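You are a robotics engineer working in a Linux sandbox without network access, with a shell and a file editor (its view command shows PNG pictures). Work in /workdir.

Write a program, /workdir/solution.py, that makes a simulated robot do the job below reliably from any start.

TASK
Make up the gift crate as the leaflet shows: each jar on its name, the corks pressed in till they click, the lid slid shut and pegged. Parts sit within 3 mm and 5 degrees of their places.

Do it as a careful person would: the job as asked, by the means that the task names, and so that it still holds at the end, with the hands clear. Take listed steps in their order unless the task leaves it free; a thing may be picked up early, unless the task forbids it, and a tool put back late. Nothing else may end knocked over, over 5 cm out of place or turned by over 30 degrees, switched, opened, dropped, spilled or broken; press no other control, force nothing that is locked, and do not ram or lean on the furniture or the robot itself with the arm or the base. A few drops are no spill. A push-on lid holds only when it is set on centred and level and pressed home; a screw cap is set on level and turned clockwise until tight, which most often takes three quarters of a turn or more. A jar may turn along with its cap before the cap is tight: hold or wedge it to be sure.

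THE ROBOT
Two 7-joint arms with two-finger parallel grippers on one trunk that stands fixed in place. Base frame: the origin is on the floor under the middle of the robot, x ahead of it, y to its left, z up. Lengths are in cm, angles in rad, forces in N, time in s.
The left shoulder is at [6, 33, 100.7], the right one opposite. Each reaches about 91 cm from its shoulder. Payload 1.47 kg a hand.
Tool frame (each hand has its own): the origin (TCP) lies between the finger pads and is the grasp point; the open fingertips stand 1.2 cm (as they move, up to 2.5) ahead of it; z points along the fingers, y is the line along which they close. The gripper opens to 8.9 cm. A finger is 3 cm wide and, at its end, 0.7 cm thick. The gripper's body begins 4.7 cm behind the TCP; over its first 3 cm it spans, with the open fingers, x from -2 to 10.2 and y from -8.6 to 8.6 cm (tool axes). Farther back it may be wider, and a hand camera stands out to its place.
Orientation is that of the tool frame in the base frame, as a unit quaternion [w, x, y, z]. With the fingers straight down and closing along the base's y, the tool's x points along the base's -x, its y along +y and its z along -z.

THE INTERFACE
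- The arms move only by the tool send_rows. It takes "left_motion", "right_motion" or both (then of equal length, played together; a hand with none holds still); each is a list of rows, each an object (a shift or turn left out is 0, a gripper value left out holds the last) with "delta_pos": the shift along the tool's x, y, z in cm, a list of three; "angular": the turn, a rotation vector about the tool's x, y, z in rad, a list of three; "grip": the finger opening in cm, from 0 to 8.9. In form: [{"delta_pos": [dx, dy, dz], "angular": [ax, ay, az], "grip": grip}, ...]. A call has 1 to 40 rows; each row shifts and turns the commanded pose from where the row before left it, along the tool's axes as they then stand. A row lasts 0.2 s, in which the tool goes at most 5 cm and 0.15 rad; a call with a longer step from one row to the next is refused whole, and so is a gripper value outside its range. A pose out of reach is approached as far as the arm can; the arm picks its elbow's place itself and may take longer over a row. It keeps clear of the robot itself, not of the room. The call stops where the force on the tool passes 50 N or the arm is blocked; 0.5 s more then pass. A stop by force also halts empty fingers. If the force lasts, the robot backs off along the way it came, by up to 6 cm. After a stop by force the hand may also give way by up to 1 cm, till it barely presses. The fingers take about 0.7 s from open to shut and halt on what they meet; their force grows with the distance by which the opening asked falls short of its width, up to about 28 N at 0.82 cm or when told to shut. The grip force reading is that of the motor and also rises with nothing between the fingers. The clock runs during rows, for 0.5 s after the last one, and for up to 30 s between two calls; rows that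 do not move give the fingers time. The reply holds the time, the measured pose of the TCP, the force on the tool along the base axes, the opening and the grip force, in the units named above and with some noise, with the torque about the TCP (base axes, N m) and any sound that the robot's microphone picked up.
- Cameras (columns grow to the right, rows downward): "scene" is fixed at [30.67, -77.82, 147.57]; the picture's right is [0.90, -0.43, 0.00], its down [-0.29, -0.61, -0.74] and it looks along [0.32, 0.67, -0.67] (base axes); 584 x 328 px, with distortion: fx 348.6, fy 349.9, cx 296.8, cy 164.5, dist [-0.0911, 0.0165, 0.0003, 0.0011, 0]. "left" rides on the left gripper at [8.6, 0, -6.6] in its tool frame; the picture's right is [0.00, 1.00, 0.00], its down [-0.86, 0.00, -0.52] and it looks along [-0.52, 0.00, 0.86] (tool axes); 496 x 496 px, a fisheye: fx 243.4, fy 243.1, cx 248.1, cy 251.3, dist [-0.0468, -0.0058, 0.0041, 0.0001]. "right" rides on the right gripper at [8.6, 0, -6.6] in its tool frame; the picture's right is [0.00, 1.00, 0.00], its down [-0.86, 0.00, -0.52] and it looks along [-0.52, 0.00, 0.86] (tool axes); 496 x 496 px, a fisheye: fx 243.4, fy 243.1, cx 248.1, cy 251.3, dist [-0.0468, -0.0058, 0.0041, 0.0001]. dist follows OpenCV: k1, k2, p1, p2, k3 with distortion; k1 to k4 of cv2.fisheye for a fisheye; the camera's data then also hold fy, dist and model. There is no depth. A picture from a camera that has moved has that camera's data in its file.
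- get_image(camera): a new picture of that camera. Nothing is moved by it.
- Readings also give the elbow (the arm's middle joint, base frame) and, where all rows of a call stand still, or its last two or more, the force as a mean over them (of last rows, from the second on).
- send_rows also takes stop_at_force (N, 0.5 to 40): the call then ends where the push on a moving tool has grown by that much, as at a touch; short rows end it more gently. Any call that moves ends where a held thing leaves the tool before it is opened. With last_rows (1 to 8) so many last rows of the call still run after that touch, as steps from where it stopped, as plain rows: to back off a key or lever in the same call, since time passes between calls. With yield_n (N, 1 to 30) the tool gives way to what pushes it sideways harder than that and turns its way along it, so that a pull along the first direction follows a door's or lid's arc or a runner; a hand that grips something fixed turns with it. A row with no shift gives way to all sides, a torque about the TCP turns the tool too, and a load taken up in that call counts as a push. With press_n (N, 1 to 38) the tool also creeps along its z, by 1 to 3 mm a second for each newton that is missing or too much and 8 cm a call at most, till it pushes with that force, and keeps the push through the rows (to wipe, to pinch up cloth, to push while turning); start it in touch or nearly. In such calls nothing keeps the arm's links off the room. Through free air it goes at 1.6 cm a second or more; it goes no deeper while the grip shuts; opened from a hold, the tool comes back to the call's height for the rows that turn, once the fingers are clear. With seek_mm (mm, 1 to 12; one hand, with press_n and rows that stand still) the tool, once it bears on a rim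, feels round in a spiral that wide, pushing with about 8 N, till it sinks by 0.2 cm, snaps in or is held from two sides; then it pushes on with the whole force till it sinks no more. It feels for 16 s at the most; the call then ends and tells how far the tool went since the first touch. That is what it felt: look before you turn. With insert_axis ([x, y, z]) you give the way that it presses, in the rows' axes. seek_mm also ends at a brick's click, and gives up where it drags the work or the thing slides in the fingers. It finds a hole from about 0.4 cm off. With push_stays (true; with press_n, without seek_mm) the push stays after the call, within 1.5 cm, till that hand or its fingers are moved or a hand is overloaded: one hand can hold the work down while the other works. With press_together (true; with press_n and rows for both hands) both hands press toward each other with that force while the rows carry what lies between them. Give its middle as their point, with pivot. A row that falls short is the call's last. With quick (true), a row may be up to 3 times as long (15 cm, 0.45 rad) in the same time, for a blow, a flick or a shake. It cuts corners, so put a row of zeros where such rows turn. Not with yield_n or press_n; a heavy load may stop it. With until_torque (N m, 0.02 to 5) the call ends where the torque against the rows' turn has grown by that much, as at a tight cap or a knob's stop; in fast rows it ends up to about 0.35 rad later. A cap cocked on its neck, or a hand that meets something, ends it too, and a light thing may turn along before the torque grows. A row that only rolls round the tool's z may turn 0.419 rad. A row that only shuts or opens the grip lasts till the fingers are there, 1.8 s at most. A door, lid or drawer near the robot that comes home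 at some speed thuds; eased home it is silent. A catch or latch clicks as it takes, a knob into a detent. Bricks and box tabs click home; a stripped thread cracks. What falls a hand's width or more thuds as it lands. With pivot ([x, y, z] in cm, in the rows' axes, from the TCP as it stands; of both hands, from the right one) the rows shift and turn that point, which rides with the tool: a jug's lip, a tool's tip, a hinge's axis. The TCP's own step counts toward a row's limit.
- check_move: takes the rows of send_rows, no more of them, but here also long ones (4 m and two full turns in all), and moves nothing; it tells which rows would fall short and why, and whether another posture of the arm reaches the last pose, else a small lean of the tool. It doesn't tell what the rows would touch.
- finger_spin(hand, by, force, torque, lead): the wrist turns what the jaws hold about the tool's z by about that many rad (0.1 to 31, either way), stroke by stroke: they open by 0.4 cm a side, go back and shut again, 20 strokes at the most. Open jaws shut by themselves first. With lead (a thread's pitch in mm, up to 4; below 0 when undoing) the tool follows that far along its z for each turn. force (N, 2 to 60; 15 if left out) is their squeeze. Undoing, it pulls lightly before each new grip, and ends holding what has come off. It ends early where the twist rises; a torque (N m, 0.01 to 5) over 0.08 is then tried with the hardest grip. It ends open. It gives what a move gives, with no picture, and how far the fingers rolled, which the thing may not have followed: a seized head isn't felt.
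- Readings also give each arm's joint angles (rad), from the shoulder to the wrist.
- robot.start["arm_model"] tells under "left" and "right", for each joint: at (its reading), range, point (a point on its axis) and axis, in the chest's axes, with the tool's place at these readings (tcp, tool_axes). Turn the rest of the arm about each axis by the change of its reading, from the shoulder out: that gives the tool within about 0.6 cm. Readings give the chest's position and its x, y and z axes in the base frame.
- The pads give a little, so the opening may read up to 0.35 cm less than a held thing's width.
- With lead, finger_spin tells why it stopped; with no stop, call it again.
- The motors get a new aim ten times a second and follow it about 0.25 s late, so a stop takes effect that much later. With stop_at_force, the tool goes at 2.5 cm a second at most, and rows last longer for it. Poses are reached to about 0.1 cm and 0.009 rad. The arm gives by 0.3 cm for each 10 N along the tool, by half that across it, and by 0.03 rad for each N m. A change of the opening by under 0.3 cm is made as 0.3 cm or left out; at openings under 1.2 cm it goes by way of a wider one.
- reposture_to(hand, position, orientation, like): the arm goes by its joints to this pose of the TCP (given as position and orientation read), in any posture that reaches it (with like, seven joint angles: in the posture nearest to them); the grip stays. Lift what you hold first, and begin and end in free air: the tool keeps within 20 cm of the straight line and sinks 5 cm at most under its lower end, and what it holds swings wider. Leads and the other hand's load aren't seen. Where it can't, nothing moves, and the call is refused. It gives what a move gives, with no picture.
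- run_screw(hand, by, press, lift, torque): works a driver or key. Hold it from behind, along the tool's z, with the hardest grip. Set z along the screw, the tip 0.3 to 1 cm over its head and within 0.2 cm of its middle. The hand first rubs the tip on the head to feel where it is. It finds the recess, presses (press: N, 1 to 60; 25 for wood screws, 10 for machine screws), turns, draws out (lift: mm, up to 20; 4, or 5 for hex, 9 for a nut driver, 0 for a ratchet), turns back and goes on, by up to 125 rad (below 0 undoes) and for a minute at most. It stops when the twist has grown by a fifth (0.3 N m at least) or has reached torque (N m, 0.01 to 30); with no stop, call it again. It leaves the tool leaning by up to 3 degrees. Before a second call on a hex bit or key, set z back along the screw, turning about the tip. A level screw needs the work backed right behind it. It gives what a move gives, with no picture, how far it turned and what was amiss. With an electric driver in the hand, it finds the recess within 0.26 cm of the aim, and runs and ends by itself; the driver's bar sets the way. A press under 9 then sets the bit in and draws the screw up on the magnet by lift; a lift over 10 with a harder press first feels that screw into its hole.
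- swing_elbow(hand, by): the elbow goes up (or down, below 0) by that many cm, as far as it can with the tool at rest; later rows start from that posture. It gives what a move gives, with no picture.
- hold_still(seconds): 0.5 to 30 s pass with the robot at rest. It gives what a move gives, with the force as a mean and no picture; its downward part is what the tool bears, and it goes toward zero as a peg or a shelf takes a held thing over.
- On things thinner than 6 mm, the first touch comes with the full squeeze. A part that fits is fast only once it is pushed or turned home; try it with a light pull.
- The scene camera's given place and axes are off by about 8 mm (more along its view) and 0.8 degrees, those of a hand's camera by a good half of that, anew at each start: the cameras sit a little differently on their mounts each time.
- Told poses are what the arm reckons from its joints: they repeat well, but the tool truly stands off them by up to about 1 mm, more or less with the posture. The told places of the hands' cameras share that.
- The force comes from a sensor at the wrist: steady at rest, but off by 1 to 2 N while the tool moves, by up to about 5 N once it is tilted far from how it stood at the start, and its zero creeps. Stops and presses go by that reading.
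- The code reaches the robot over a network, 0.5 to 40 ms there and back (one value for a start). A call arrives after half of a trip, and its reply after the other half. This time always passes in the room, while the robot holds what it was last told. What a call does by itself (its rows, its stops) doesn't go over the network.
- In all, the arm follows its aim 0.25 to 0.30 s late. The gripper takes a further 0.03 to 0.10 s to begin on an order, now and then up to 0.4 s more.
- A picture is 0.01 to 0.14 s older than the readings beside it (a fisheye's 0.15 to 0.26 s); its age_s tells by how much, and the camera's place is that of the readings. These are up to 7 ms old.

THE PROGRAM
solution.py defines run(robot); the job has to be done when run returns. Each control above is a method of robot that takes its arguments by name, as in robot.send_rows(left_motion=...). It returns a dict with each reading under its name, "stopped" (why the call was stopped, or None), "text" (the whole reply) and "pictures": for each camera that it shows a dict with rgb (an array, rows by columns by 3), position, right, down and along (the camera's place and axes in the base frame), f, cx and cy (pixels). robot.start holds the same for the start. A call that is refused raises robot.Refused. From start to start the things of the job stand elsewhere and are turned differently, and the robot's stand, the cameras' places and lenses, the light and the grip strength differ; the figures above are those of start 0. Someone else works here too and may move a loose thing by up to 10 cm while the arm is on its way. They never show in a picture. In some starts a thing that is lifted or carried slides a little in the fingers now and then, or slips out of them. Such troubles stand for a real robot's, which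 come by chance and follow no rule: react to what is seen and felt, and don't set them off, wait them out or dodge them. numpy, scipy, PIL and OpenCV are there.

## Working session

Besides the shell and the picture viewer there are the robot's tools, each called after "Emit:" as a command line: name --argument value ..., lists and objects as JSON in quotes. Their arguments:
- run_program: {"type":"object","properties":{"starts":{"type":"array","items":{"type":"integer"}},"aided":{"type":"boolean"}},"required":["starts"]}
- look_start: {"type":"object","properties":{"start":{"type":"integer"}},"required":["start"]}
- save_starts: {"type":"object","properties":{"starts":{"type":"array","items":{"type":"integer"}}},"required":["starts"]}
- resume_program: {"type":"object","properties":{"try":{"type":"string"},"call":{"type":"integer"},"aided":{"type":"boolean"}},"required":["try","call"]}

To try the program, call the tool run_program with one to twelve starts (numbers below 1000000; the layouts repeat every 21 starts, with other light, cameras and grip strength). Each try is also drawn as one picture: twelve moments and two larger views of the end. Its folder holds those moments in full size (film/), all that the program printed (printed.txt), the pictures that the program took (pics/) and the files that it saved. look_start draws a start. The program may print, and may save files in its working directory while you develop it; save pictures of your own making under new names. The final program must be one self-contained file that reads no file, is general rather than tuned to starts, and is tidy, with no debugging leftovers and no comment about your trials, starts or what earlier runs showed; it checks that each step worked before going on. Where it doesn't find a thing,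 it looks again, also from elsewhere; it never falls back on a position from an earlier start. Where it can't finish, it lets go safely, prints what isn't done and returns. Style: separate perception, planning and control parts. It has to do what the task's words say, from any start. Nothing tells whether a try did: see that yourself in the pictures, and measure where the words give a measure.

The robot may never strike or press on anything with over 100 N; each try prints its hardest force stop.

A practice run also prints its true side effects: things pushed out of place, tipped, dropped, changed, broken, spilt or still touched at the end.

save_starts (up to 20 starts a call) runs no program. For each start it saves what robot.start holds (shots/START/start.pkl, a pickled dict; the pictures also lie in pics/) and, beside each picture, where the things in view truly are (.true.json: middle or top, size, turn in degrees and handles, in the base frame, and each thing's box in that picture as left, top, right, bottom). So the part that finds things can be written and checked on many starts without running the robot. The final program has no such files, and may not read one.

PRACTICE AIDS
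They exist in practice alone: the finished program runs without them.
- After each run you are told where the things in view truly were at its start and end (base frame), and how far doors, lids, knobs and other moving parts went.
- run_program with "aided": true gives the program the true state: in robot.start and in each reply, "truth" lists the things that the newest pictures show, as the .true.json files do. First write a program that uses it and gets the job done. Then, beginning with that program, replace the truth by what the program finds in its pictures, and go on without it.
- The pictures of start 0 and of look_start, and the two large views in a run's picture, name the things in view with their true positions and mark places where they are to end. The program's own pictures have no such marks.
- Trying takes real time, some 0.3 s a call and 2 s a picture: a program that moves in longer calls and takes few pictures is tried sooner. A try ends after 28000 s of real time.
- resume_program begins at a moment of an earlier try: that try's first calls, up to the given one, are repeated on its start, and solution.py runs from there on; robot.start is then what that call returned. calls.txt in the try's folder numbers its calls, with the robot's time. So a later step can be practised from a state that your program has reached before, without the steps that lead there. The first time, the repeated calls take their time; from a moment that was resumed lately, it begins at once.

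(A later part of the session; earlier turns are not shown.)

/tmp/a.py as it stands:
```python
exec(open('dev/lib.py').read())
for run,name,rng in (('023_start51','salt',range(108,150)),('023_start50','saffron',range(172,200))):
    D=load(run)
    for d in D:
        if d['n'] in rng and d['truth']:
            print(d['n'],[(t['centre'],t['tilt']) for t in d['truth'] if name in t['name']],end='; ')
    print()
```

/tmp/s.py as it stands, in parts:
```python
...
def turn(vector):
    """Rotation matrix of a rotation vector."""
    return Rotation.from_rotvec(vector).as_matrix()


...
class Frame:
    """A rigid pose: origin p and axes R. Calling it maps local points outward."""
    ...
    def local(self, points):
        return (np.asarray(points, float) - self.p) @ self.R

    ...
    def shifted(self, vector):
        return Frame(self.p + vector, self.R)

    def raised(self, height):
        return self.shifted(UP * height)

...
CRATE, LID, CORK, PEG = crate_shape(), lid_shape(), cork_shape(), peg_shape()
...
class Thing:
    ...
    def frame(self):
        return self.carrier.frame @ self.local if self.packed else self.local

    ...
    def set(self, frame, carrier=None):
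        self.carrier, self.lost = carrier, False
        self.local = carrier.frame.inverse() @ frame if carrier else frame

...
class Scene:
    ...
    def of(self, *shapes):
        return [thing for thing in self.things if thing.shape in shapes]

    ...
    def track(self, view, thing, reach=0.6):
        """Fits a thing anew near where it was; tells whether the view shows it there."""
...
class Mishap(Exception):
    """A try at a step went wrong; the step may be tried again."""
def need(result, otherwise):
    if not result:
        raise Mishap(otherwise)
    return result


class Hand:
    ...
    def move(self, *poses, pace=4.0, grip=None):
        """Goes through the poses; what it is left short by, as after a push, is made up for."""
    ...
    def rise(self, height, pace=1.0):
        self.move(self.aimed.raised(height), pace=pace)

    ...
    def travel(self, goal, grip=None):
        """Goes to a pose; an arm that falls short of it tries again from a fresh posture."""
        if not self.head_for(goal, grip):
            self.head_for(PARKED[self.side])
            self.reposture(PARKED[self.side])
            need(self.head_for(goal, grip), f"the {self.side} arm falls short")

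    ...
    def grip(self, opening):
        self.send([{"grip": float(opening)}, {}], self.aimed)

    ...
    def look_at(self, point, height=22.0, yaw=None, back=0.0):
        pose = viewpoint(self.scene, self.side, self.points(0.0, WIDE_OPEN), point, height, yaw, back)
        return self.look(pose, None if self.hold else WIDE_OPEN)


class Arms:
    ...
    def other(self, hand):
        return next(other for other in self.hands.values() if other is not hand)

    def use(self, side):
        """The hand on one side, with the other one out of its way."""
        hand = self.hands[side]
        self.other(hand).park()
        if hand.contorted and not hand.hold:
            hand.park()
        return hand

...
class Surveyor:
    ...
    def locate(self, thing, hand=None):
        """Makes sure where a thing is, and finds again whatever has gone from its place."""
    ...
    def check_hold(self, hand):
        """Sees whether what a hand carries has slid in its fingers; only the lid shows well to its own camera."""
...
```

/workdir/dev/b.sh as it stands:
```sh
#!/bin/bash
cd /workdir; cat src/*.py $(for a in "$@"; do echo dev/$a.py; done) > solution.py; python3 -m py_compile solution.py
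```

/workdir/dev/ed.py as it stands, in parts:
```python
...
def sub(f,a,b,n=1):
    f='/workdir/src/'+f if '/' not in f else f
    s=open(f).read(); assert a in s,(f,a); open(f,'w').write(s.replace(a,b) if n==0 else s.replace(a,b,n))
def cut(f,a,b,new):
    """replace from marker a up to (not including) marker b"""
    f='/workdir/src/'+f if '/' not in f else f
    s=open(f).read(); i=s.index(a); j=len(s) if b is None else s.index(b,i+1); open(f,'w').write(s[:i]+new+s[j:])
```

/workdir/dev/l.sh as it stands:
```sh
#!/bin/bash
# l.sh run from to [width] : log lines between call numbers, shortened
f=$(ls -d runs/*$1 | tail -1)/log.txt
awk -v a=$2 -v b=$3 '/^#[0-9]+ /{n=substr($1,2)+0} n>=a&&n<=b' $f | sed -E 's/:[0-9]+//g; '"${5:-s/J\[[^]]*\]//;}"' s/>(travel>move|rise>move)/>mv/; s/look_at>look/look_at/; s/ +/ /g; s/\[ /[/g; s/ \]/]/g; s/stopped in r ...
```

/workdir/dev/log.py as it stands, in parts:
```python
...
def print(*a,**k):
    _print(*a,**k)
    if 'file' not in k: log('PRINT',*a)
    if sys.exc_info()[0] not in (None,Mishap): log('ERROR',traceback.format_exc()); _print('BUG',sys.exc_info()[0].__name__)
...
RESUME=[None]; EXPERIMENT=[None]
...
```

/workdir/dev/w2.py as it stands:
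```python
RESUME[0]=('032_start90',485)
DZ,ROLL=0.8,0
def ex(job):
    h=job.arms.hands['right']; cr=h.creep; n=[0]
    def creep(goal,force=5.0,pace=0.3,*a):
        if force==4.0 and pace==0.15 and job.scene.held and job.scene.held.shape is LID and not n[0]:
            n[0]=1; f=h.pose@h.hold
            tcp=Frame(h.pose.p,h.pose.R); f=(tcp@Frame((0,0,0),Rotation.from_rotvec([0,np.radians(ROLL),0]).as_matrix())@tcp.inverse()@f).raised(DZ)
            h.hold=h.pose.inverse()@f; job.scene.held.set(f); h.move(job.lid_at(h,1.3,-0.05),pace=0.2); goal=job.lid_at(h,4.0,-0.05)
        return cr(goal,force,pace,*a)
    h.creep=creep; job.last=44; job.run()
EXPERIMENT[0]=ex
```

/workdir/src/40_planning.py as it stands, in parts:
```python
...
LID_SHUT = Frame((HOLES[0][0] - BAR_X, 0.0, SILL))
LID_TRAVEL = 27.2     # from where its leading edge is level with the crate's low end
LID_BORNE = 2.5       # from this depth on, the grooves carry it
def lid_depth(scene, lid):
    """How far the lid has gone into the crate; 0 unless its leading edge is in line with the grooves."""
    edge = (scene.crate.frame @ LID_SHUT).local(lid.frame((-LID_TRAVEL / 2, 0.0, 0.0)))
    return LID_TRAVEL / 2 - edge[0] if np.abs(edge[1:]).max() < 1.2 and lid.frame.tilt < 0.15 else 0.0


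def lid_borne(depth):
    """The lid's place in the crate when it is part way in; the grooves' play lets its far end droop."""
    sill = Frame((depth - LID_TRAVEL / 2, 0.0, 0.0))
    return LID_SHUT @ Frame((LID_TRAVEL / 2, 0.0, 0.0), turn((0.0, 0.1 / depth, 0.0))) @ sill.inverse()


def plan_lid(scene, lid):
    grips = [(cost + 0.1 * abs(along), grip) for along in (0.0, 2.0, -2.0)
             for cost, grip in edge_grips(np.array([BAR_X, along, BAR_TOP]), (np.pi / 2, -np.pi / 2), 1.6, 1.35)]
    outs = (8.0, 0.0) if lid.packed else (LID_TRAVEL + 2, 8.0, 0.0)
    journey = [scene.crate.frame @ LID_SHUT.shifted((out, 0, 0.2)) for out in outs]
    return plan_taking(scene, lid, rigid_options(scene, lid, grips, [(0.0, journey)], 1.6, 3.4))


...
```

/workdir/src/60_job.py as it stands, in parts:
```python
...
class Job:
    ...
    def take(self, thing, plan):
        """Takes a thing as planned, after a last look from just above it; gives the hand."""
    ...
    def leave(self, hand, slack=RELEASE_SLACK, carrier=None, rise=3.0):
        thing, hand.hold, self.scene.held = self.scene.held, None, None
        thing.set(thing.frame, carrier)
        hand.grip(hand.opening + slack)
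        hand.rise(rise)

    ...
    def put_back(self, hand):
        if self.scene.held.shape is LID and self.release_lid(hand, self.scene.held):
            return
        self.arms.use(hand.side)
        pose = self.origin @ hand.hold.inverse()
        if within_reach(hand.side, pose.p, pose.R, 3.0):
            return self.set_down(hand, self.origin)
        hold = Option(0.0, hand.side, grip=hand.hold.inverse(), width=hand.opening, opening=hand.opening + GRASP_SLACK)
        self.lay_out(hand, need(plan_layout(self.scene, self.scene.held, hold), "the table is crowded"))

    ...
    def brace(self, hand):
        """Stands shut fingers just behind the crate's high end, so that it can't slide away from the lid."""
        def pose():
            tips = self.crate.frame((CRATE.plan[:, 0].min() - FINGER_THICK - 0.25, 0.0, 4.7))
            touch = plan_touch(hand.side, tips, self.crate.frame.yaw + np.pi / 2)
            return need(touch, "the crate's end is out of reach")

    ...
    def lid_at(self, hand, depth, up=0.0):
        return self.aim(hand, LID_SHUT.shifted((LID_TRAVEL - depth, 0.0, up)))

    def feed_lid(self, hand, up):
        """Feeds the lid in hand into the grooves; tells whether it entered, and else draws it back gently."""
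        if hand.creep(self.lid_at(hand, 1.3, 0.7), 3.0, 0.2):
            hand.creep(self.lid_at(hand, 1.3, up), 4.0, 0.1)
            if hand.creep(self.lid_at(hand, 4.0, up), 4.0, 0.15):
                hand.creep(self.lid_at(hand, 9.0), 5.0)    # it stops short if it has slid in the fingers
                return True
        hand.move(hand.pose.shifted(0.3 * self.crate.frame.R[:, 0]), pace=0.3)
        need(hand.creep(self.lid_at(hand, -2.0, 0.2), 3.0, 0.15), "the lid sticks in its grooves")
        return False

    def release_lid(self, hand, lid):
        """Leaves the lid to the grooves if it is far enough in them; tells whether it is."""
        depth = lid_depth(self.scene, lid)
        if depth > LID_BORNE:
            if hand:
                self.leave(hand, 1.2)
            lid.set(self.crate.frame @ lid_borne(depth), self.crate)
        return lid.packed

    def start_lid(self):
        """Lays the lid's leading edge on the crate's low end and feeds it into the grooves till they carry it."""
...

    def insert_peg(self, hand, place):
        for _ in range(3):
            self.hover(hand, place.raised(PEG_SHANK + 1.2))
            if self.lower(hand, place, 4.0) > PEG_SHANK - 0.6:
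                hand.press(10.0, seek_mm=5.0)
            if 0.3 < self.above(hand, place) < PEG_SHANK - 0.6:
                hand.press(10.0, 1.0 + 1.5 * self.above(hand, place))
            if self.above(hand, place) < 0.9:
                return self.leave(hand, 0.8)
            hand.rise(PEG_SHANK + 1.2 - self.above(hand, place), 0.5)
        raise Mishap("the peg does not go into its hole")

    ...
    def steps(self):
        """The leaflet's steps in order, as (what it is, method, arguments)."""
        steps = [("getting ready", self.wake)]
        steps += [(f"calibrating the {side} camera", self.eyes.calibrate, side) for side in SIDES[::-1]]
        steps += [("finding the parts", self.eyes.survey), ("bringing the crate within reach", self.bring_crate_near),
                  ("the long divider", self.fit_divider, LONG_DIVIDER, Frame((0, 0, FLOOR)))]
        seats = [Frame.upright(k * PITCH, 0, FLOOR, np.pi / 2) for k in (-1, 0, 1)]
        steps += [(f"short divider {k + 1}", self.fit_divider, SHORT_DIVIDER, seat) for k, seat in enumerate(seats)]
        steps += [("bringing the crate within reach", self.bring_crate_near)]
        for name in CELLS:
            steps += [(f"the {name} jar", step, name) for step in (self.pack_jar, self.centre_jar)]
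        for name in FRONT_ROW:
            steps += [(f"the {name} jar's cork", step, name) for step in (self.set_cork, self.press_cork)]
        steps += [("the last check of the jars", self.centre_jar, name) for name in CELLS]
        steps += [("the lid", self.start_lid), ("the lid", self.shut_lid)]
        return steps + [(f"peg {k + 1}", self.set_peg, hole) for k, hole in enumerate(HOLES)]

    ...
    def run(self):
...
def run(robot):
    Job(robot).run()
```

```bash
cd /workdir && dev/l.sh 043_start90 504 540 130
```

```text
#504 1042s r feed_lid>creep>creep>creep p[71.22 -42.24 83.57] a[0 0 0] F[1.3 -0.9 -0.6] w1.61 g27.6 
#505 1044s r feed_lid>creep>move p[71.17 -42.19 82.74] a[0 0 0] F[0.6 -1.1 0.6] w1.61 g27.6 
#506 1048s r feed_lid>creep>creep>creep p[71.17 -40.35 82.82] a[0 0 0] F[1.1 -0.8 0.4] w1.61 g28.1 TOUCH
#507 1049s r feed_lid>move p[71.18 -40.36 82.78] a[0 0 0] F[1.3 2.2 1.3] w1.61 g28.1 
#508 1057s r feed_lid>creep>creep>creep p[71.21 -45.63 82.73] a[0 0 -0] F[1.5 -0.4 -0.8] w1.61 g27.4 
#509 1058s r travel>head_for>move p[71.17 -45.56 83.31] a[0 0 -0] F[1.3 -0.8 -0.9] w1.61 g28.3 
#510 PIC 5 r start_lid>check_hold>look held lid off [-0.15 0.01 0.09] tilt 0
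 fit wood15 [71.08 -32.81 80.02] y-89.7 t0.8 moved [-0.1 0 -0.06] n184 sh0.77 dbt0.03 
#511 1061s l look_at>head_for>move p[70.8 12.55 85.45] a[0 0 -0] F[0.2 0.1 0.6] w0.0 g20.1 
#512 1063s l look_at>head_for>move p[63.75 -0.81 90.23] a[-14 10 -0] F[0.4 -0.3 0.6] w8.89 g0.2 
#513 PIC 6 l brace>look_at held lid off [-0.18 0.01 0.87] tilt 0
 fit wood16 [70.8 -2.72 74] y-89.6 t0.0 moved [-0.02 0.02 0] n379 sh1.00 dbt0.01 gift crate err [0 -0.02]
#514 1066s l brace>travel>head_for>move p[70.68 12.52 86.27] a[0 0 -0] F[0.1 0.2 0.4] w0.0 g22.4 
#515 1069s l brace>creep>creep p[70.69 12.54 81.22] a[0 0 -0] F[0.4 0.2 0.6] w0.0 g22.7 
#516 1070s r start_lid>move p[71.16 -45.56 84.11] a[0 1 -0] F[0.9 -0.8 -0.8] w1.61 g27.8 
#517 1075s r feed_lid>creep>creep>creep p[71.05 -42.2 84.06] a[0 1 -0] F[1.2 -0.9 -0.9] w1.61 g28.1 
#518 1078s r feed_lid>creep>creep>creep p[71.05 -42.23 83.23] a[0 1 0] F[1.5 -1.2 0.6] w1.61 g27.4 
#519 1083s r feed_lid>creep>creep>creep p[71.12 -39.4 83.21] a[0 1 -0] F[0.5 -0.5 0.3] w1.61 g28.2 
#520 1087s r feed_lid>creep>creep>creep p[70.97 -34.43 83.48] a[0 1 -0] F[0.9 -1 0.1] w1.61 g28.0 
#521 1088s r release_lid>leave>grip p[70.98 -34.43 83.47] a[0 1 -0] F[0.8 -0.6 -0.1] w2.83 g0.0 
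#522 1090s r release_lid>leave>mv p[71.01 -34.4 86.43] a[0 1 -0] F[0.9 -0.6 -0.6] w2.83 g0.0 
STEP 43 the lid after call 522
#523 1094s l use>park>head_for>move p[58.1 42.08 96.17] a[0 6 -0] F[0.2 -0.2 0.6] w0.0 g23.2 
#524 1097s r look_at>head_for>move p[63.57 -4.28 88.11] a[13 10 0] F[1 -0.7 0.3] w8.84 g0.1 
#525 PIC 7 r locate>glance>look_at 
 fit wood16 [70.82 -2.64 74] y-89.9 t0.0 moved [0.03 0.01 0] n292 sh1.00 dbt0.02 gift crate err [0.02 -0.04]
#526 1100s r look_at>head_for>move p[63.48 -24.11 92.34] a[4 10 -0] F[1.1 -0.4 -0.2] w8.84 g0.1 
#527 PIC 8 r shut_lid>look_at 
 fit wood16 [70.83 -2.76 74] y-89.9 t0.0 moved [0.01 -0.19 0] n153 sh1.00 dbt0.48 gift crate err [0.03 -0.16]
 fit wood15 [70.79 -21.65 80.25] y-89.8 t0.6 moved [-0.06 -0.05 0] n323 sh1.00 dbt0.01 
 plan_taking right c0.0 w1.6/3.4 [12.76 0 3.08] z[0 0 -1] y[1 0 0] of 24 0.0s
#528 1104s l look_at>head_for>move p[63.8 -0.8 90.09] a[-15 10 -0] F[0.3 -0.4 0.5] w8.89 g0.1 
#529 PIC 9 l brace>look_at 
 fit wood16 [70.77 -2.67 74] y-89.8 t0.0 moved [-0.06 0.04 0] n291 sh1.00 dbt0.02 gift crate err [-0.03 -0.07]
#530 1106s l brace>travel>head_for>move p[70.73 12.64 86.25] a[0 0 0] F[0 0.2 0.5] w0.0 g19.6 
#531 1109s l brace>creep>creep p[70.71 12.63 81.34] a[0 0 0] F[0.1 0.2 0.4] w0.0 g19.3 
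#532 1111s r travel>head_for>move p[70.87 -34.46 86.66] a[0 0 -0] F[0.9 -0.8 0] w3.43 g0.0 
#533 1114s r creep>creep>creep p[70.85 -34.47 83.66] a[0 0 -0] F[0.9 -0.8 -0.1] w3.43 g0.1 
#534 1123s r creep>creep>creep p[70.74 -15.22 83.7] a[0 0 -0] F[0.8 -1.3 -0.3] w3.43 g0.5 
#535 1124s r creep>creep>creep p[70.8 -14.84 83.68] a[0 0 -0] F[0.8 -3.6 -0.3] w3.48 g1.3 
#536 1126s r shut_lid>move p[70.74 -15.33 83.68] a[0 0 -0] F[0.7 -0.7 -0.3] w3.43 g0.0 
#537 1128s r shut_lid>mv p[70.78 -15.34 86.67] a[0 0 -0] F[0.8 -0.4 -0.5] w3.43 g0.1 
#538 1131s l use>park>head_for>move p[58.01 42.06 96.15] a[0 6 0] F[0.4 -0.2 0.3] w0.0 g19.8 
#539 1133s r look_at>head_for>move p[63.55 -4.26 88.2] a[13 10 -0] F[0.6 0 0.1] w8.89 g0.2 
#540 PIC 10 r locate>glance>look_at 
 fit wood16 [70.85 -2.37 74] y-89.9 t0.0 moved [0.08 0.3 0] n291 sh1.00 dbt0.02 gift crate err [0.05 -0.07]
 fit wood16 [70.85 -2.37 74] y-89.9 t0.0 moved [0.08 0.02 0] n291 sh1.00 dbt0.02 gift crate err [0.05 -0.07]
```

```bash
cd /workdir && python3 - <<'E'
exec(open('dev/ed.py').read())
sub('60_job.py','''        hand.move(hand.pose.shifted(0.3 * self.crate.frame.R[:, 0]), pace=0.3)
        need(hand.creep(self.lid_at(hand, -2.0, 0.2), 3.0, 0.15), "the lid sticks in its grooves")
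''','''        hand.move(hand.pose.shifted(self.crate.frame.R @ (0.2, 0.0, 0.7)), pace=0.3)    # frees a drooping lid
        need(hand.creep(self.lid_at(hand, -2.0, 0.7), 3.0, 0.15), "the lid sticks in its grooves")
''')
E
sed -i 's/^DZ,ROLL=.*/DZ,ROLL=0.45,5/' dev/w2.py; dev/b.sh log w2
```

```text
(no output)
```

Emit:
resume_program --try "032_start90" --call 485 --aided true

```text
start 90: the program ran to its end; ended at 1138 s after 59 calls; force stops 0; side effects: none; picture: runs/044_start90/film.png
truly, at the start (base frame, cm): gift crate middle [70.8, -3.1, 77.7], turned -90.0 degrees; long divider middle [55.8, -3.3, 76.2], turned -101.0 degrees; short divider middle [58.5, -28.4, 76.2], turned 0.0 degrees; short divider middle [58.5, -32.8, 76.2], turned 0.0 degrees; short divider middle [58.4, -37.2, 76.2], turned 0.0 degrees; pesto jar middle [86.0, 28.1, 76.6], turned -114.0 degrees; olive jar middle [78.7, 32.9, 76.6], turned -116.0 degrees; pepper jar middle [85.7, 18.1, 76.6], turned -81.0 degrees; honey jar middle [74.7, 19.3, 76.6], turned -69.0 degrees; salt jar middle [67.9, 38.2, 76.1], turned -110.0 degrees; chilli jar middle [67.1, 29.2, 76.1], turned -63.0 degrees; juniper jar middle [74.5, 26.1, 76.1], turned -83.0 degrees; saffron jar middle [67.2, 19.8, 76.1], turned -85.0 degrees; sliding lid middle [73.6, -37.1, 75.0], turned -91.0 degrees; lid peg middle [56.1, -49.4, 76.6], turned -80.0 degrees; lid peg middle [60.0, -48.7, 76.6], turned -80.0 degrees
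truly, at the end (base frame, cm): gift crate middle [70.7, -2.5, 77.7], turned -90.0 degrees; long divider middle [70.7, -2.0, 76.4], turned -90.0 degrees; short divider middle [70.7, -2.1, 76.4], turned 0.0 degrees; short divider middle [70.7, 4.3, 76.4], turned 0.0 degrees; short divider middle [70.7, -8.5, 76.4], turned 0.0 degrees; pesto jar middle [74.0, 7.5, 77.2], turned -114.0 degrees; olive jar middle [73.9, 1.2, 77.2], turned -131.0 degrees; pepper jar middle [73.8, -5.3, 77.2], turned -88.0 degrees; salt jar middle [67.5, 7.5, 76.7], turned -152.0 degrees; chilli jar middle [67.6, 1.1, 76.7], turned -64.0 degrees; juniper jar middle [67.5, -5.2, 76.7], turned -81.0 degrees; sliding lid middle [70.6, -2.9, 81.4], turned -90.0 degrees; lid peg middle [56.1, -49.4, 76.6], turned -80.0 degrees; lid peg middle [60.0, -48.7, 76.6], turned -80.0 degrees; cork middle [67.5, -5.2, 79.0], turned -97.0 degrees; cork middle [67.6, 1.1, 79.0], turned -131.0 degrees
The crate is made up.
VERDICT jars 6 max 0.10 lid,pegs [ 0.8 -0.1  7.4] [ 47.3 -14.6   2.6] [ 46.6 -10.7   2.6]
cpu 7 pics 12 calls 543
```

```bash
cd /workdir && dev/l.sh 044_start90 504 532 130
```

```text
#504 1041s r feed_lid>creep>creep>creep p[71.2 -42.27 83.49] a[1 0 0] F[1.8 -1 -0.3] w1.61 g28.4 
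#505 1043s r feed_lid>creep>move p[71.11 -42.24 83.1] a[0 -4 0] F[2.5 -0.8 0.5] w1.64 g27.8 
#506 1046s r feed_lid>creep>creep>creep p[71.14 -40.77 83.06] a[0 -5 0] F[2.4 -0.8 -0.2] w1.64 g27.7 TOUCH
#507 1048s r feed_lid>move p[71.13 -41 83.7] a[0 -5 0] F[1.7 -0.8 -0.6] w1.61 g27.7 
#508 1056s r feed_lid>creep>creep>creep p[71.09 -45.4 83.78] a[1 -5 -1] F[1.4 -0.6 -0.8] w1.61 g27.8 
#509 1057s r travel>head_for>move p[71.13 -45.5 83.76] a[1 -5 -0] F[1.4 -0.5 -1.1] w1.61 g28.2 
#510 PIC 5 r start_lid>check_hold>look held lid off [-0.3 0.05 0.52] tilt 4
 fit wood15 [70.8 -32.75 80.6] y-89.4 t4.1 moved [-0.03 0 -0.01] n181 sh0.76 dbt0.04 
#511 1060s l look_at>head_for>move p[70.82 12.5 85.38] a[0 0 0] F[0.1 0.4 0.5] w0.0 g20.1 
#512 1062s l look_at>head_for>move p[63.66 -0.91 90.14] a[-15 10 0] F[0.4 -0.5 0.6] w8.89 g0.0 
#513 PIC 6 l brace>look_at held lid off [-0.11 0.05 0.79] tilt 4
 fit wood16 [70.68 -2.5 74] y-89.9 t0.0 moved [-0.11 0.23 0] n377 sh1.00 dbt0.01 gift crate err [0.08 -0.1]
 fit wood16 [70.68 -2.5 74] y-89.9 t0.0 moved [-0.11 0.02 0] n377 sh1.00 dbt0.01 gift crate err [0.08 -0.1]
#514 1065s l brace>travel>head_for>move p[70.64 12.7 86.18] a[0 0 0] F[0.2 0.1 0.4] w0.0 g22.3 
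#515 1068s l brace>creep>creep p[70.68 12.67 81.28] a[0 0 0] F[0.2 0.4 0.6] w0.0 g22.3 
#516 1069s r start_lid>move p[70.74 -45.25 84.13] a[0 -1 -0] F[1.3 -0.8 -1] w1.61 g28.1 
#517 1074s r feed_lid>creep>creep>creep p[70.78 -41.93 84.16] a[0 -1 -0] F[1.1 -0.9 -0.9] w1.61 g28.0 
#518 1077s r feed_lid>creep>creep>creep p[70.74 -41.94 83.18] a[0 -1 0] F[1.7 -0.9 0.6] w1.61 g27.9 
#519 1082s r feed_lid>creep>creep>creep p[70.72 -39.19 83.14] a[0 -1 0] F[1.9 -0.7 0.1] w1.61 g28.1 
#520 1086s r feed_lid>creep>creep>creep p[70.73 -34.08 83.44] a[0 -1 -0] F[0.6 -0.5 0.4] w1.61 g27.8 
#521 1088s r release_lid>leave>grip p[70.72 -34.12 83.41] a[0 -1 -0] F[1 -0.7 -0.1] w2.83 g0.0 
#522 1089s r release_lid>leave>mv p[70.66 -34.11 86.39] a[0 -1 -0] F[0.9 -0.9 -0.1] w2.83 g0.0 
STEP 43 the lid after call 522
#523 1093s l use>park>head_for>move p[57.98 42.03 96.14] a[0 6 0] F[0.1 -0.1 0.4] w0.0 g22.7 
#524 1096s r look_at>head_for>move p[63.43 -4.08 88.03] a[13 10 -0] F[1.2 -0.7 -0.4] w8.89 g0.0 
#525 PIC 7 r locate>glance>look_at 
 fit wood16 [70.67 -2.45 74] y-90.3 t0.0 moved [-0.01 -0.02 0] n290 sh1.00 dbt0.02 gift crate err [0.07 -0.15]
#526 1098s r look_at>head_for>move p[63.17 -23.78 92.29] a[5 10 0] F[1.1 -0.5 -0.1] w8.89 g0.1 
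#527 PIC 8 r shut_lid>look_at 
 fit wood16 [70.7 -2.55 74] y-90.3 t0.0 moved [0.03 -0.17 0] n156 sh1.00 dbt0.54 gift crate err [0.1 -0.25]
 fit wood15 [70.55 -21.3 80.25] y-90.2 t0.6 moved [-0.02 -0.1 0] n322 sh1.00 dbt0.01 
 plan_taking right c0.0 w1.6/3.4 [12.76 0 3.08] z[0 0 -1] y[1 0 0] of 24 0.0s
#528 1102s l look_at>head_for>move p[63.62 -0.64 90.12] a[-14 10 -0] F[0.3 -0.3 0.6] w8.89 g0.0 
#529 PIC 9 l brace>look_at 
 fit wood16 [70.66 -2.38 74] y-90.1 t0.0 moved [-0.01 -0.01 0] n293 sh1.00 dbt0.02 gift crate err [0.06 -0.08]
#530 1105s l brace>travel>head_for>move p[70.75 12.87 86.29] a[0 0 -0] F[0 0.2 0.4] w0.0 g23.0 
#531 1108s l brace>creep>creep p[70.73 12.84 81.3] a[0 0 -0] F[0.1 0.4 0.5] w0.0 g22.9 
#532 1110s r travel>head_for>move p[70.59 -34.01 86.64] a[0 0 0] F[0.6 -0.8 -0.1] w3.43 g0.1 
```

```bash
cd /workdir; cat > dev/w3.py <<'E'
RESUME[0]=('032_start90',485)
def ex(job):
    h=job.arms.hands['right']; cr=h.creep; n=[0]
    def creep(goal,force=5.0,pace=0.3,*a):
        if force==4.0 and pace==0.15 and job.scene.held and job.scene.held.shape is LID and not n[0]:
            n[0]=1; hold=h.hold; h.hold=None; h.grip(2.6); h.grip(0.0); h.hold=hold
        return cr(goal,force,pace,*a)
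    h.creep=creep; job.last=44; job.run()
EXPERIMENT[0]=ex
E
dev/b.sh log w3
```

```text
(no output)
```

Emit:
resume_program --try "032_start90" --call 485 --aided true

```text
start 90: the program ran to its end; ended at 1109 s after 55 calls; force stops 0; side effects: none; picture: runs/045_start90/film.png
truly, at the start (base frame, cm): gift crate middle [70.8, -3.1, 77.7], turned -90.0 degrees; long divider middle [55.8, -3.3, 76.2], turned -101.0 degrees; short divider middle [58.5, -28.4, 76.2], turned 0.0 degrees; short divider middle [58.5, -32.8, 76.2], turned 0.0 degrees; short divider middle [58.4, -37.2, 76.2], turned 0.0 degrees; pesto jar middle [86.0, 28.1, 76.6], turned -114.0 degrees; olive jar middle [78.7, 32.9, 76.6], turned -116.0 degrees; pepper jar middle [85.7, 18.1, 76.6], turned -81.0 degrees; honey jar middle [74.7, 19.3, 76.6], turned -69.0 degrees; salt jar middle [67.9, 38.2, 76.1], turned -110.0 degrees; chilli jar middle [67.1, 29.2, 76.1], turned -63.0 degrees; juniper jar middle [74.5, 26.1, 76.1], turned -83.0 degrees; saffron jar middle [67.2, 19.8, 76.1], turned -85.0 degrees; sliding lid middle [73.6, -37.1, 75.0], turned -91.0 degrees; lid peg middle [56.1, -49.4, 76.6], turned -80.0 degrees; lid peg middle [60.0, -48.7, 76.6], turned -80.0 degrees
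truly, at the end (base frame, cm): gift crate middle [70.8, -3.1, 77.7], turned -90.0 degrees; long divider middle [70.8, -2.7, 76.4], turned -90.0 degrees; short divider middle [70.8, -2.7, 76.4], turned 1.0 degrees; short divider middle [70.8, 3.7, 76.4], turned 0.0 degrees; short divider middle [70.9, -9.1, 76.4], turned 0.0 degrees; pesto jar middle [74.0, 6.9, 77.2], turned -113.0 degrees; olive jar middle [73.9, 0.6, 77.2], turned -131.0 degrees; pepper jar middle [73.9, -5.9, 77.2], turned -88.0 degrees; honey jar middle [74.1, -12.3, 77.2], turned -105.0 degrees; salt jar middle [67.5, 6.8, 76.7], turned -152.0 degrees; chilli jar middle [67.7, 0.5, 76.7], turned -64.0 degrees; juniper jar middle [67.7, -5.9, 76.7], turned -81.0 degrees; saffron jar middle [67.7, -12.2, 76.7], turned -58.0 degrees; sliding lid middle [70.9, -29.6, 78.3], turned -90.0 degrees; lid peg middle [56.1, -49.4, 76.6], turned -80.0 degrees; lid peg middle [60.0, -48.7, 76.6], turned -80.0 degrees
Trouble with the lid: the lid slipped out of the fingers.
Trouble with the lid: the lid is not in its grooves.
Trouble with the lid: the lid is not in its grooves.
Trouble with the lid: the lid is not in its grooves.
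Trouble with the lid: the lid is not in its grooves.
Trouble with the lid: the lid is not in its grooves.
Trouble with the lid: the lid is not in its grooves.
Not done: the lid.
VERDICT jars 8 max 0.14 lid,pegs [26.9  0.1  4.3] [ 46.7 -14.7   2.6] [ 46.  -10.8   2.6]
cpu 9 pics 17 calls 539
```

```bash
cd /workdir && dev/l.sh 045_start90 505 560 150
```

```text
#505 1042s r feed_lid>creep>grip p[71.15 -42.24 83.54] a[0 0 0] F[1.7 -0.7 0.3] w2.55 g0.0 
#506 1044s r feed_lid>creep>grip p[71.15 -42.24 83.54] a[0 0 0] F[1.5 -0.8 0.1] w0.0 g23.0 
#507 1049s r feed_lid>creep>creep>creep p[71.11 -39.49 83.49] a[0 0 0] F[1.6 -1.1 0.1] w0.0 g22.5 
PRINT Trouble with the lid: the lid slipped out of the fingers.
STEP 42 the lid after call 507
#508 1052s l let_go>park>head_for>move p[58.02 41.98 96.28] a[0 5 -0] F[0.3 -0.3 0.6] w0.0 g22.9 
#509 1054s r let_go>park>head_for>move p[57.98 -41.96 96.21] a[0 6 -0] F[1.3 -0.7 0] w0.0 g23.1 
STEP 43 the lid after call 509
#510 1058s r look_at>head_for>move p[63.72 -4.3 87.95] a[12 10 -0] F[1.5 -0.7 0] w8.89 g0.1 
#511 PIC 5 r locate>glance>look_at 
 fit wood16 [70.83 -2.81 74] y-89.7 t0.0 moved [0.04 0 0] n292 sh1.00 dbt0.02 gift crate err [0.03 -0.11]
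#512 1061s r look_at>head_for>move p[63.6 -29.03 92.12] a[2 10 -0] F[1.2 -0.7 0.1] w8.89 g0.0 
#513 PIC 6 r shut_lid>look_at 
 fit wood16 [70.85 -2.42 74] y-89.7 t0.0 moved [0.02 0.32 0] n138 sh0.90 dbt0.75 gift crate err [0.05 0.28]
 fit wood15 [70.54 -26.07 80.07] y-91.8 t1.4 moved [-0.4 0.72 0] n109 sh0.32 dbt0.04 
 fit wood15 [70.54 -26.07 80.08] y-91.8 t1.4 moved [-0.4 0.02 0] n112 sh0.33 dbt0.03 
PRINT Trouble with the lid: the lid is not in its grooves.
STEP 43 the lid after call 513
#514 1064s r let_go>park>head_for>move p[58.03 -41.99 96.11] a[0 6 -0] F[1.3 -0.6 0.1] w8.89 g0.0 
#515 1067s r look_at>head_for>move p[63.7 -4.38 88.05] a[12 10 0] F[1.1 -0.6 0.2] w8.89 g0.0 
#516 PIC 7 r locate>glance>look_at 
 fit wood16 [70.8 -2.77 74] y-89.7 t0.0 moved [-0.03 0.04 0] n291 sh1.00 dbt0.02 gift crate err [0 -0.07]
#517 1070s r look_at>head_for>move p[63.65 -28.96 92.15] a[2 10 -0] F[1.4 -0.8 0.2] w8.89 g0.0 
#518 PIC 8 r shut_lid>look_at 
 fit wood16 [70.89 -1.98 74] y-89.7 t0.0 moved [0.09 0.72 0] n140 sh0.89 dbt0.61 gift crate err [0.1 0.72]
 fit wood15 [70.57 -26.04 80.07] y-91.7 t1.4 moved [-0.34 0.71 0] n111 sh0.32 dbt0.03 
 fit wood15 [70.59 -25.13 80.11] y-91.9 t1.4 moved [-0.31 -0.2 0] n85 sh0.25 dbt0.05 
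PRINT Trouble with the lid: the lid is not in its grooves.
STEP 43 the lid after call 518
#519 1073s r let_go>park>head_for>move p[58 -42 96.12] a[0 6 -0] F[1.2 -0.3 -0.3] w8.89 g0.0 
#520 1076s r look_at>head_for>move p[63.66 -4.32 88.12] a[13 10 0] F[1.1 -1 0] w8.89 g0.1 
#521 PIC 9 r locate>glance>look_at 
 fit wood16 [70.83 -2.77 74] y-89.7 t0.0 moved [0.03 0 0] n292 sh1.00 dbt0.02 gift crate err [0.03 -0.07]
#522 1079s r look_at>head_for>move p[63.66 -29.01 92.15] a[2 10 -0] F[0.9 -0.7 0.1] w8.89 g0.1 
#523 PIC 10 r shut_lid>look_at 
 fit wood16 [70.87 -2.23 74] y-89.8 t0.0 moved [0.04 0.47 0] n139 sh0.90 dbt0.66 gift crate err [0.08 0.47]
 fit wood15 [70.55 -26.07 80.07] y-91.8 t1.4 moved [-0.39 0.68 0] n110 sh0.32 dbt0.03 
 fit wood15 [70.54 -25.95 80.11] y-91.7 t1.4 moved [-0.39 -1.02 0] n109 sh0.32 dbt0.03 
PRINT Trouble with the lid: the lid is not in its grooves.
STEP 43 the lid after call 523
#524 1082s r let_go>park>head_for>move p[57.96 -41.95 96.07] a[0 6 -0] F[0.8 -0.7 0.1] w8.89 g0.1 
#525 1085s r look_at>head_for>move p[63.79 -4.37 88.13] a[12 10 0] F[1.1 -0.6 0.2] w8.89 g0.1 
#526 PIC 11 r locate>glance>look_at 
 fit wood16 [70.81 -2.75 74] y-89.7 t0.0 moved [-0.02 0.02 0] n293 sh1.00 dbt0.02 gift crate err [0.02 -0.05]
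#527 1088s r look_at>head_for>move p[63.67 -29 92.17] a[2 10 -0] F[1.4 -0.6 0.1] w8.89 g0.1 
#528 PIC 12 r shut_lid>look_at 
 fit wood16 [70.89 -2.15 74] y-89.8 t0.0 moved [0.08 0.61 0] n141 sh0.89 dbt0.64 gift crate err [0.09 0.55]
 fit wood15 [70.56 -26.05 80.07] y-91.8 t1.4 moved [-0.37 0.68 0] n111 sh0.32 dbt0.03 
 fit wood15 [70.55 -25.95 80.11] y-91.6 t1.4 moved [-0.37 -1.04 0] n108 sh0.32 dbt0.03 
PRINT Trouble with the lid: the lid is not in its grooves.
STEP 43 the lid after call 528
#529 1091s r let_go>park>head_for>move p[58 -41.98 96.11] a[0 6 -0] F[1.5 -0.8 -0.2] w8.89 g0.1 
#530 1094s r look_at>head_for>move p[63.81 -4.35 88.18] a[12 10 0] F[1.1 -0.7 -0.3] w8.89 g0.1 
#531 PIC 13 r locate>glance>look_at 
 fit wood16 [70.84 -2.77 74] y-89.7 t0.0 moved [0.02 -0.02 0] n293 sh1.00 dbt0.02 gift crate err [0.04 -0.07]
#532 1098s r look_at>head_for>move p[63.66 -29.04 92.17] a[2 10 -0] F[0.9 -0.5 -0.4] w8.89 g0.0 
#533 PIC 14 r shut_lid>look_at 
 fit wood16 [70.88 -2.07 74] y-89.7 t0.0 moved [0.05 0.64 0] n138 sh0.89 dbt0.67 gift crate err [0.08 0.63]
 fit wood15 [70.57 -26.06 80.07] y-91.8 t1.4 moved [-0.37 0.69 0] n113 sh0.33 dbt0.03 
 fit wood15 [70.56 -25.98 80.11] y-91.6 t1.4 moved [-0.38 -1.06 0] n110 sh0.32 dbt0.03 
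PRINT Trouble with the lid: the lid is not in its grooves.
STEP 43 the lid after call 533
#534 1100s r let_go>park>head_for>move p[58.03 -41.96 96.08] a[0 6 0] F[1 -0.4 -0.3] w8.89 g0.0 
#535 1104s r look_at>head_for>move p[63.74 -4.31 88.08] a[12 10 -0] F[1 -0.5 -0.5] w8.89 g0.0 
#536 PIC 15 r locate>glance>look_at 
 fit wood16 [70.8 -2.79 74] y-89.8 t0.0 moved [-0.03 -0.02 0] n291 sh1.00 dbt0.02 gift crate err [0 -0.09]
#537 1107s r look_at>head_for>move p[63.6 -29.02 92.1] a[2 10 0] F[0.7 -0.8 0] w8.89 g0.0 
#538 PIC 16 r shut_lid>look_at 
 fit wood16 [70.88 -2.04 74] y-89.8 t0.0 moved [0.08 0.68 0] n142 sh0.90 dbt0.62 gift crate err [0.08 0.66]
 fit wood15 [70.54 -26.1 80.07] y-91.8 t1.4 moved [-0.36 0.67 0] n114 sh0.33 dbt0.03 
 fit wood15 [70.56 -25.3 80.11] y-91.8 t1.4 moved [-0.33 -0.35 0] n73 sh0.22 dbt0.05 
PRINT Trouble with the lid: the lid is not in its grooves.
STEP 43 the lid after call 538
#539 1109s r let_go>park>head_for>move p[57.97 -41.95 96.06] a[0 6 0] F[1 -0.5 -0.2] w8.89 g0.0 
STEP 43 the lid after call 539
PRINT Not done: the lid.
TRUTH [{'name': 'gift crate', 'centre': [70.8, -3.1, 77.7], 'yaw': -90.0, 'tilt': 0, 'foot_top_z': [74.0, 81.5]}, {'name': 'long divider', 'centre': [
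PRINT VERDICT jars 8 max 0.14 lid,pegs [26.9 0.1 4.3] [46.7 -14.7 2.6] [46 -10.8 2.6]
PRINT cpu 9 pics 17 calls 539
```

```bash
cd /workdir && python3 - <<'E'
exec(open('dev/ed.py').read())
sub('60_job.py','''        if self.scene.held.shape is LID and self.release_lid(hand, self.scene.held):
            return
''','''        if self.scene.held.shape is LID and lid_depth(self.scene, self.scene.held) > LID_BORNE:
            return self.leave(hand, 1.2)
''')
cut('60_job.py','    def release_lid(','    def insert_peg(','''    def start_lid(self, lid):
        """Lays the lid's leading edge on the crate's low end and feeds it into the grooves till they carry it."""
        self.eyes.locate(self.crate)
        self.eyes.locate(lid)
        if lid_depth(self.scene, lid) > LID_BORNE:
            return
        hand = self.take(lid, need(plan_lid(self.scene, lid), "no way to bring the lid to the crate"))
        for up in (-0.05, -0.3, 0.15):
            hand.travel(self.lid_at(hand, -2.0, 0.7))
            self.eyes.check_hold(hand)
            self.brace(self.arms.other(hand))
            hand.move(self.lid_at(hand, -2.0, 0.7), pace=1.0)
            if self.feed_lid(hand, up):
                return self.leave(hand, 1.2)
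        raise Mishap("the lid does not enter its grooves")

    def seen_in_grooves(self, lid):
        """Sees how far in the lid is; one that ought to be in its grooves and isn't counts as lost."""
        depth, hand = lid_depth(self.scene, lid), self.arms.hands["right"]
        if depth > LID_BORNE:
            lid.set(self.crate.frame @ lid_borne(depth), self.crate)
            self.eyes.locate(self.crate, hand)
            view = hand.look_at(lid.frame((2.0, 0, 0)), 20.0)
            self.scene.track(view, self.crate)
            if self.scene.track(view, lid):
                return True
            lid.set(lid.frame)
            lid.lost = True
        return False

    def push_lid(self, lid, out):
        """Pushes the lid home with one finger; ungripped, it follows its grooves without wedging."""
        plan = need(plan_lid(self.scene, lid), "no way to get at the lid")
        hand = self.arms.hands[plan.side]
        self.brace(self.arms.other(hand))
        start, end = (self.crate.frame @ LID_SHUT.shifted((x, 0.0, 0.2)) @ plan.grip for x in (out, -1.6))
        hand.travel(start.raised(3.0), grip=plan.opening)
        need(hand.creep(start), "the fingers met something on their way to the lid")
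        for _ in range(6):
            hand.creep(end, 7.0, 0.5)
            left = (hand.pose.p - end.p) @ self.crate.frame.R[:, 0]
            lid.local = LID_SHUT.shifted((max(0.0, left - 0.7), 0.0, 0.0))
            hand.move(end.shifted((left + 0.6) * self.crate.frame.R[:, 0]), pace=0.5)
            if left < 1.0:
                break
        hand.rise(3.0)
        self.arms.use(hand.side)

    def shut_lid(self):
        lid = self.scene.of(LID)[0]
        for _ in range(5):
            if not self.seen_in_grooves(lid):
                self.start_lid(lid)
            elif (out := lid.local.p[0] - LID_SHUT.p[0]) > 0.15:
                self.push_lid(lid, out)
            else:
                self.base = lid
                return
        raise Mishap("the lid does not shut")

''')
sub('60_job.py','''        steps += [("the lid", self.start_lid), ("the lid", self.shut_lid)]
''','''        steps += [("the lid", self.shut_lid)]
''')
cut('40_planning.py','def lid_borne(depth):','def plan_lid(','''def lid_borne(depth):
    """The lid's place in the crate when it is so far in; the grooves' play lets an overhanging lid droop."""
    droop = 0.1 / depth if depth < LID_TRAVEL / 2 else 0.0
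    return LID_SHUT @ Frame((LID_TRAVEL / 2, 0, 0), turn((0, droop, 0))) @ Frame((LID_TRAVEL / 2 - depth, 0, 0))


''')
E
grep -n ":=" src/*.py | head -3; python3 --version; sed -i 's/job.last=44/job.last=43/' dev/w2.py dev/w3.py; dev/b.sh log w3;  cat src/*.py > /tmp/s.py; python3 -c "
exec(open('/tmp/s.py').read())
f=lid_borne(4.0); print(f.p, f((-13.6,0,0)), f((13.6,0,0)), lid_borne(27.2).p)"
```

```text
src/60_job.py:399:            elif (out := lid.local.p[0] - LID_SHUT.p[0]) > 0.15:
Python 3.13.15
[24.03700016  0.          6.060025  ] [10.44124993  0.          6.39998958] [37.63275038  0.          5.72006041] [0.84 0.   6.3 ]
```

Emit:
resume_program --try "032_start90" --call 485 --aided true

```text
start 90: the program ran to its end; ended at 1198 s after 84 calls; force stops 0; side effects: none; picture: runs/046_start90/film.png
truly, at the start (base frame, cm): gift crate middle [70.8, -3.1, 77.7], turned -90.0 degrees; long divider middle [55.8, -3.3, 76.2], turned -101.0 degrees; short divider middle [58.5, -28.4, 76.2], turned 0.0 degrees; short divider middle [58.5, -32.8, 76.2], turned 0.0 degrees; short divider middle [58.4, -37.2, 76.2], turned 0.0 degrees; pesto jar middle [86.0, 28.1, 76.6], turned -114.0 degrees; olive jar middle [78.7, 32.9, 76.6], turned -116.0 degrees; pepper jar middle [85.7, 18.1, 76.6], turned -81.0 degrees; honey jar middle [74.7, 19.3, 76.6], turned -69.0 degrees; salt jar middle [67.9, 38.2, 76.1], turned -110.0 degrees; chilli jar middle [67.1, 29.2, 76.1], turned -63.0 degrees; juniper jar middle [74.5, 26.1, 76.1], turned -83.0 degrees; saffron jar middle [67.2, 19.8, 76.1], turned -85.0 degrees; sliding lid middle [73.6, -37.1, 75.0], turned -91.0 degrees; lid peg middle [56.1, -49.4, 76.6], turned -80.0 degrees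; lid peg middle [60.0, -48.7, 76.6], turned -80.0 degrees
truly, at the end (base frame, cm): gift crate middle [70.8, -2.8, 77.7], turned -90.0 degrees; long divider middle [70.8, -2.4, 76.4], turned -90.0 degrees; short divider middle [70.9, -2.4, 76.4], turned 1.0 degrees; short divider middle [70.8, 3.9, 76.4], turned 0.0 degrees; short divider middle [70.9, -8.8, 76.4], turned 0.0 degrees; pesto jar middle [74.0, 7.1, 77.2], turned -113.0 degrees; olive jar middle [74.0, 0.8, 77.2], turned -131.0 degrees; pepper jar middle [74.0, -5.6, 77.2], turned -88.0 degrees; salt jar middle [67.5, 7.1, 76.7], turned -152.0 degrees; chilli jar middle [67.7, 0.8, 76.7], turned -63.0 degrees; juniper jar middle [67.7, -5.6, 76.7], turned -81.0 degrees; sliding lid middle [70.8, -3.2, 81.4], turned -90.0 degrees; lid peg middle [56.1, -49.4, 76.6], turned -80.0 degrees; lid peg middle [60.0, -48.7, 76.6], turned -80.0 degrees; cork middle [67.7, -5.6, 79.0], turned -97.0 degrees; cork middle [67.7, 0.8, 79.0], turned -130.0 degrees
Trouble with the lid: the lid slipped out of the fingers.
The crate is made up.
VERDICT jars 6 max 0.14 lid,pegs [ 0.8 -0.   7.4] [ 47.  -14.7   2.6] [ 46.3 -10.8   2.6]
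cpu 28 pics 22 calls 568
```

```bash
cd /workdir && dev/l.sh 046_start90 508 560 150 | grep -v "head_for>move" | head -70
```

```text
#511 PIC 5 r seen_in_grooves>locate>glance>look_at 
 fit wood16 [70.83 -2.76 74] y-89.7 t0.0 moved [0.02 0.04 0] n294 sh1.00 dbt0.02 gift crate err [0.03 -0.06]
#513 PIC 6 r seen_in_grooves>look_at 
 fit wood16 [70.89 -2.03 74] y-89.8 t0.0 moved [0.06 0.66 0] n143 sh0.90 dbt0.65 gift crate err [0.09 0.67]
 fit wood15 [70.55 -26.06 80.06] y-91.8 t1.4 moved [-0.39 0.72 0] n111 sh0.32 dbt0.03 
 fit wood15 [70.57 -25.02 80.11] y-92.0 t1.4 moved [-0.36 -0.13 0] n94 sh0.28 dbt0.04 
#515 PIC 7 r start_lid>locate>glance>look_at 
 fit wood16 [70.81 -2.75 74] y-89.8 t0.0 moved [-0.01 -0.13 0] n346 sh0.91 dbt0.02 gift crate err [0.02 -0.05]
#517 PIC 8 r start_lid>locate>glance>look_at 
 fit wood16 [70.8 -2.77 74] y-89.8 t0.0 moved [-0.01 -0.09 0] n341 sh0.90 dbt0.02 gift crate err [0.01 -0.07]
#519 PIC 9 r locate>find_fallen>find_fallen>seek>look_at 
#521 PIC 10 r locate>find_fallen>find_fallen>seek>look_at 
#523 PIC 11 r locate>find_fallen>find_fallen>seek>look_at 
#525 PIC 12 r locate>find_fallen>find_fallen>seek>look_at 
 fit wood15 [70.92 -29.41 77.2] y-89.7 t14.1 moved [0.12 -0.15 -0.18] n1376 sh0.96 dbt0.01 
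 fit wood15 [70.9 -29.68 77.08] y-89.6 t0.0 moved [-0.03 -0.03 -0.09] n183 sh0.15 dbt0.03 sliding lid err [0 -0.08]
 fit wood15 [70.92 -29.41 77.2] y-89.7 t14.1 moved [0.04 -0.69 -0.45] n1372 sh0.96 dbt0.01 
 fit wood15 [70.9 -29.68 77.08] y-89.6 t0.0 moved [-0.03 -0.04 -0.09] n183 sh0.15 dbt0.03 sliding lid err [0 -0.08]
 fit wood15 [70.92 -29.42 77.21] y-89.7 t14.2 moved [0.31 0.13 -0.96] n1329 sh0.93 dbt0.01 
 fit wood15 [70.9 -29.68 77.08] y-89.6 t0.0 moved [-0.02 -0.03 -0.1] n184 sh0.15 dbt0.03 sliding lid err [0 -0.08]
 find_anywhere score 0.68 [70.92 -29.65 78.25] tilt 14 18.9s
FOUND lid pic 9 [70.92 -29.65 78.25] crate [26.88 0 4.25] tilt 14 true 14 err [0.02 -0.05 -0.05]
#527 PIC 13 r start_lid>locate>glance>look_at 
 fit wood15 [70.92 -29.32 77.35] y-89.7 t14.1 moved [0 -0.04 0] n319 sh0.89 dbt0.02 
 plan_taking right c0.0 w1.6/3.4 [12.76 0 3.08] z[0 0 -1] y[1 0 0] of 24 0.0s
#529 PIC 14 r start_lid>take>look 
 fit wood15 [71.07 -29.47 77.32] y-89.8 t14.1 moved [0.15 -0.01 0] n286 sh0.90 dbt0.02 
#530 1109s r start_lid>take>move p[71.13 -43.12 79.61] a[0 0 14] F[1.1 -0.7 0.1] w3.41 g0.0 
#531 1111s r take>creep>creep>creep p[71.16 -42.57 77.37] a[0 0 14] F[1.4 -1 -0.1] w3.41 g0.1 
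#532 1113s r start_lid>take>close_on>grip p[71.16 -42.57 77.35] a[0 0 14] F[1 -0.7 -0.2] w1.61 g28.2 
#533 1115s r start_lid>take>mv p[71.14 -42.56 79.37] a[0 0 14] F[1.1 -0.8 -0.9] w1.61 g27.9 
#535 PIC 15 r start_lid>check_hold>look held lid off [-0.2 0 0.73] tilt 0
 fit wood15 [70.97 -32.79 80.93] y-89.7 t0.5 moved [0.09 0 0.22] n199 sh0.83 dbt0.04 sliding lid err [0.27 0.01]
#537 PIC 16 l start_lid>brace>look_at held lid off [-0.2 0.1 0.73] tilt 0
 fit wood16 [70.81 -2.74 74] y-89.6 t0.0 moved [0.01 0.03 0] n380 sh1.00 dbt0.01 gift crate err [0.01 -0.04]
#539 1128s l start_lid>brace>creep>creep p[70.65 12.45 81.21] a[1 0 0] F[0.3 0.3 0.6] w0.0 g22.5 
#540 1129s r start_lid>move p[71.16 -45.54 84.18] a[0 0 0] F[0.7 -0.8 -0.9] w1.61 g27.8 
#541 1134s r feed_lid>creep>creep>creep p[71.1 -42.21 84.21] a[0 0 0] F[1.2 -0.8 -1] w1.61 g28.4 
#542 1137s r feed_lid>creep>creep>creep p[71.14 -42.21 83.51] a[0 0 0] F[0.8 -0.5 -0.1] w1.61 g28.0 
#543 1141s r feed_lid>creep>creep>creep p[71.16 -39.45 83.43] a[0 0 -0] F[0.5 -0.7 -0.7] w1.61 g27.7 
#544 1146s r feed_lid>creep>creep>creep p[71.05 -34.42 83.47] a[0 0 -0] F[0.5 -0.9 0.1] w1.61 g28.3 
#545 1147s r start_lid>leave>grip p[71.06 -34.41 83.47] a[0 0 -0] F[0.7 -0.6 -0.2] w2.83 g0.1 
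#546 1149s r start_lid>leave>mv p[71.11 -34.4 86.48] a[0 0 -0] F[0.7 -0.3 -0.2] w2.83 g0.1 
#549 PIC 17 r seen_in_grooves>locate>glance>look_at 
 fit wood16 [70.8 -2.77 74] y-89.8 t0.0 moved [-0.01 0.04 0] n292 sh1.00 dbt0.02 gift crate err [0 -0.07]
#551 PIC 18 r seen_in_grooves>look_at 
 fit wood16 [70.9 -2.81 74] y-89.8 t0.0 moved [0.1 -0.1 0] n151 sh1.00 dbt0.47 gift crate err [0.1 -0.11]
 fit wood15 [70.87 -21.63 80.25] y-89.9 t0.6 moved [-0.01 -0.08 0] n322 sh1.00 dbt0.01 
 plan_taking right c0.0 w1.6/3.4 [12.76 0 3.08] z[0 0 -1] y[1 0 0] of 24 0.0s
#553 PIC 19 l push_lid>brace>look_at 
 fit wood16 [70.81 -2.72 74] y-89.5 t0.0 moved [0.01 0.05 0] n294 sh1.00 dbt0.01 gift crate err [0.02 -0.02]
#555 1168s l push_lid>brace>creep>creep p[70.71 12.47 81.3] a[0 0 -0] F[0.3 0.2 0.6] w0.0 g22.8 
#557 1173s r push_lid>creep>creep>creep p[71.09 -34.31 83.69] a[1 0 0] F[0.8 -0.7 -0.2] w3.35 g0.0 
#558 1182s r push_lid>creep>creep>creep p[70.91 -15.29 83.64] a[0 0 0] F[0.1 -3.4 0.8] w3.43 g1.8 
#559 1183s r push_lid>creep>creep>creep p[70.97 -14.92 83.58] a[0 0 -0] F[0.9 -5.9 0.6] w3.48 g3.0 
#560 1184s r push_lid>move p[70.94 -15.21 83.67] a[0 0 0] F[0.9 -0.6 -0.2] w3.35 g0.0 
```

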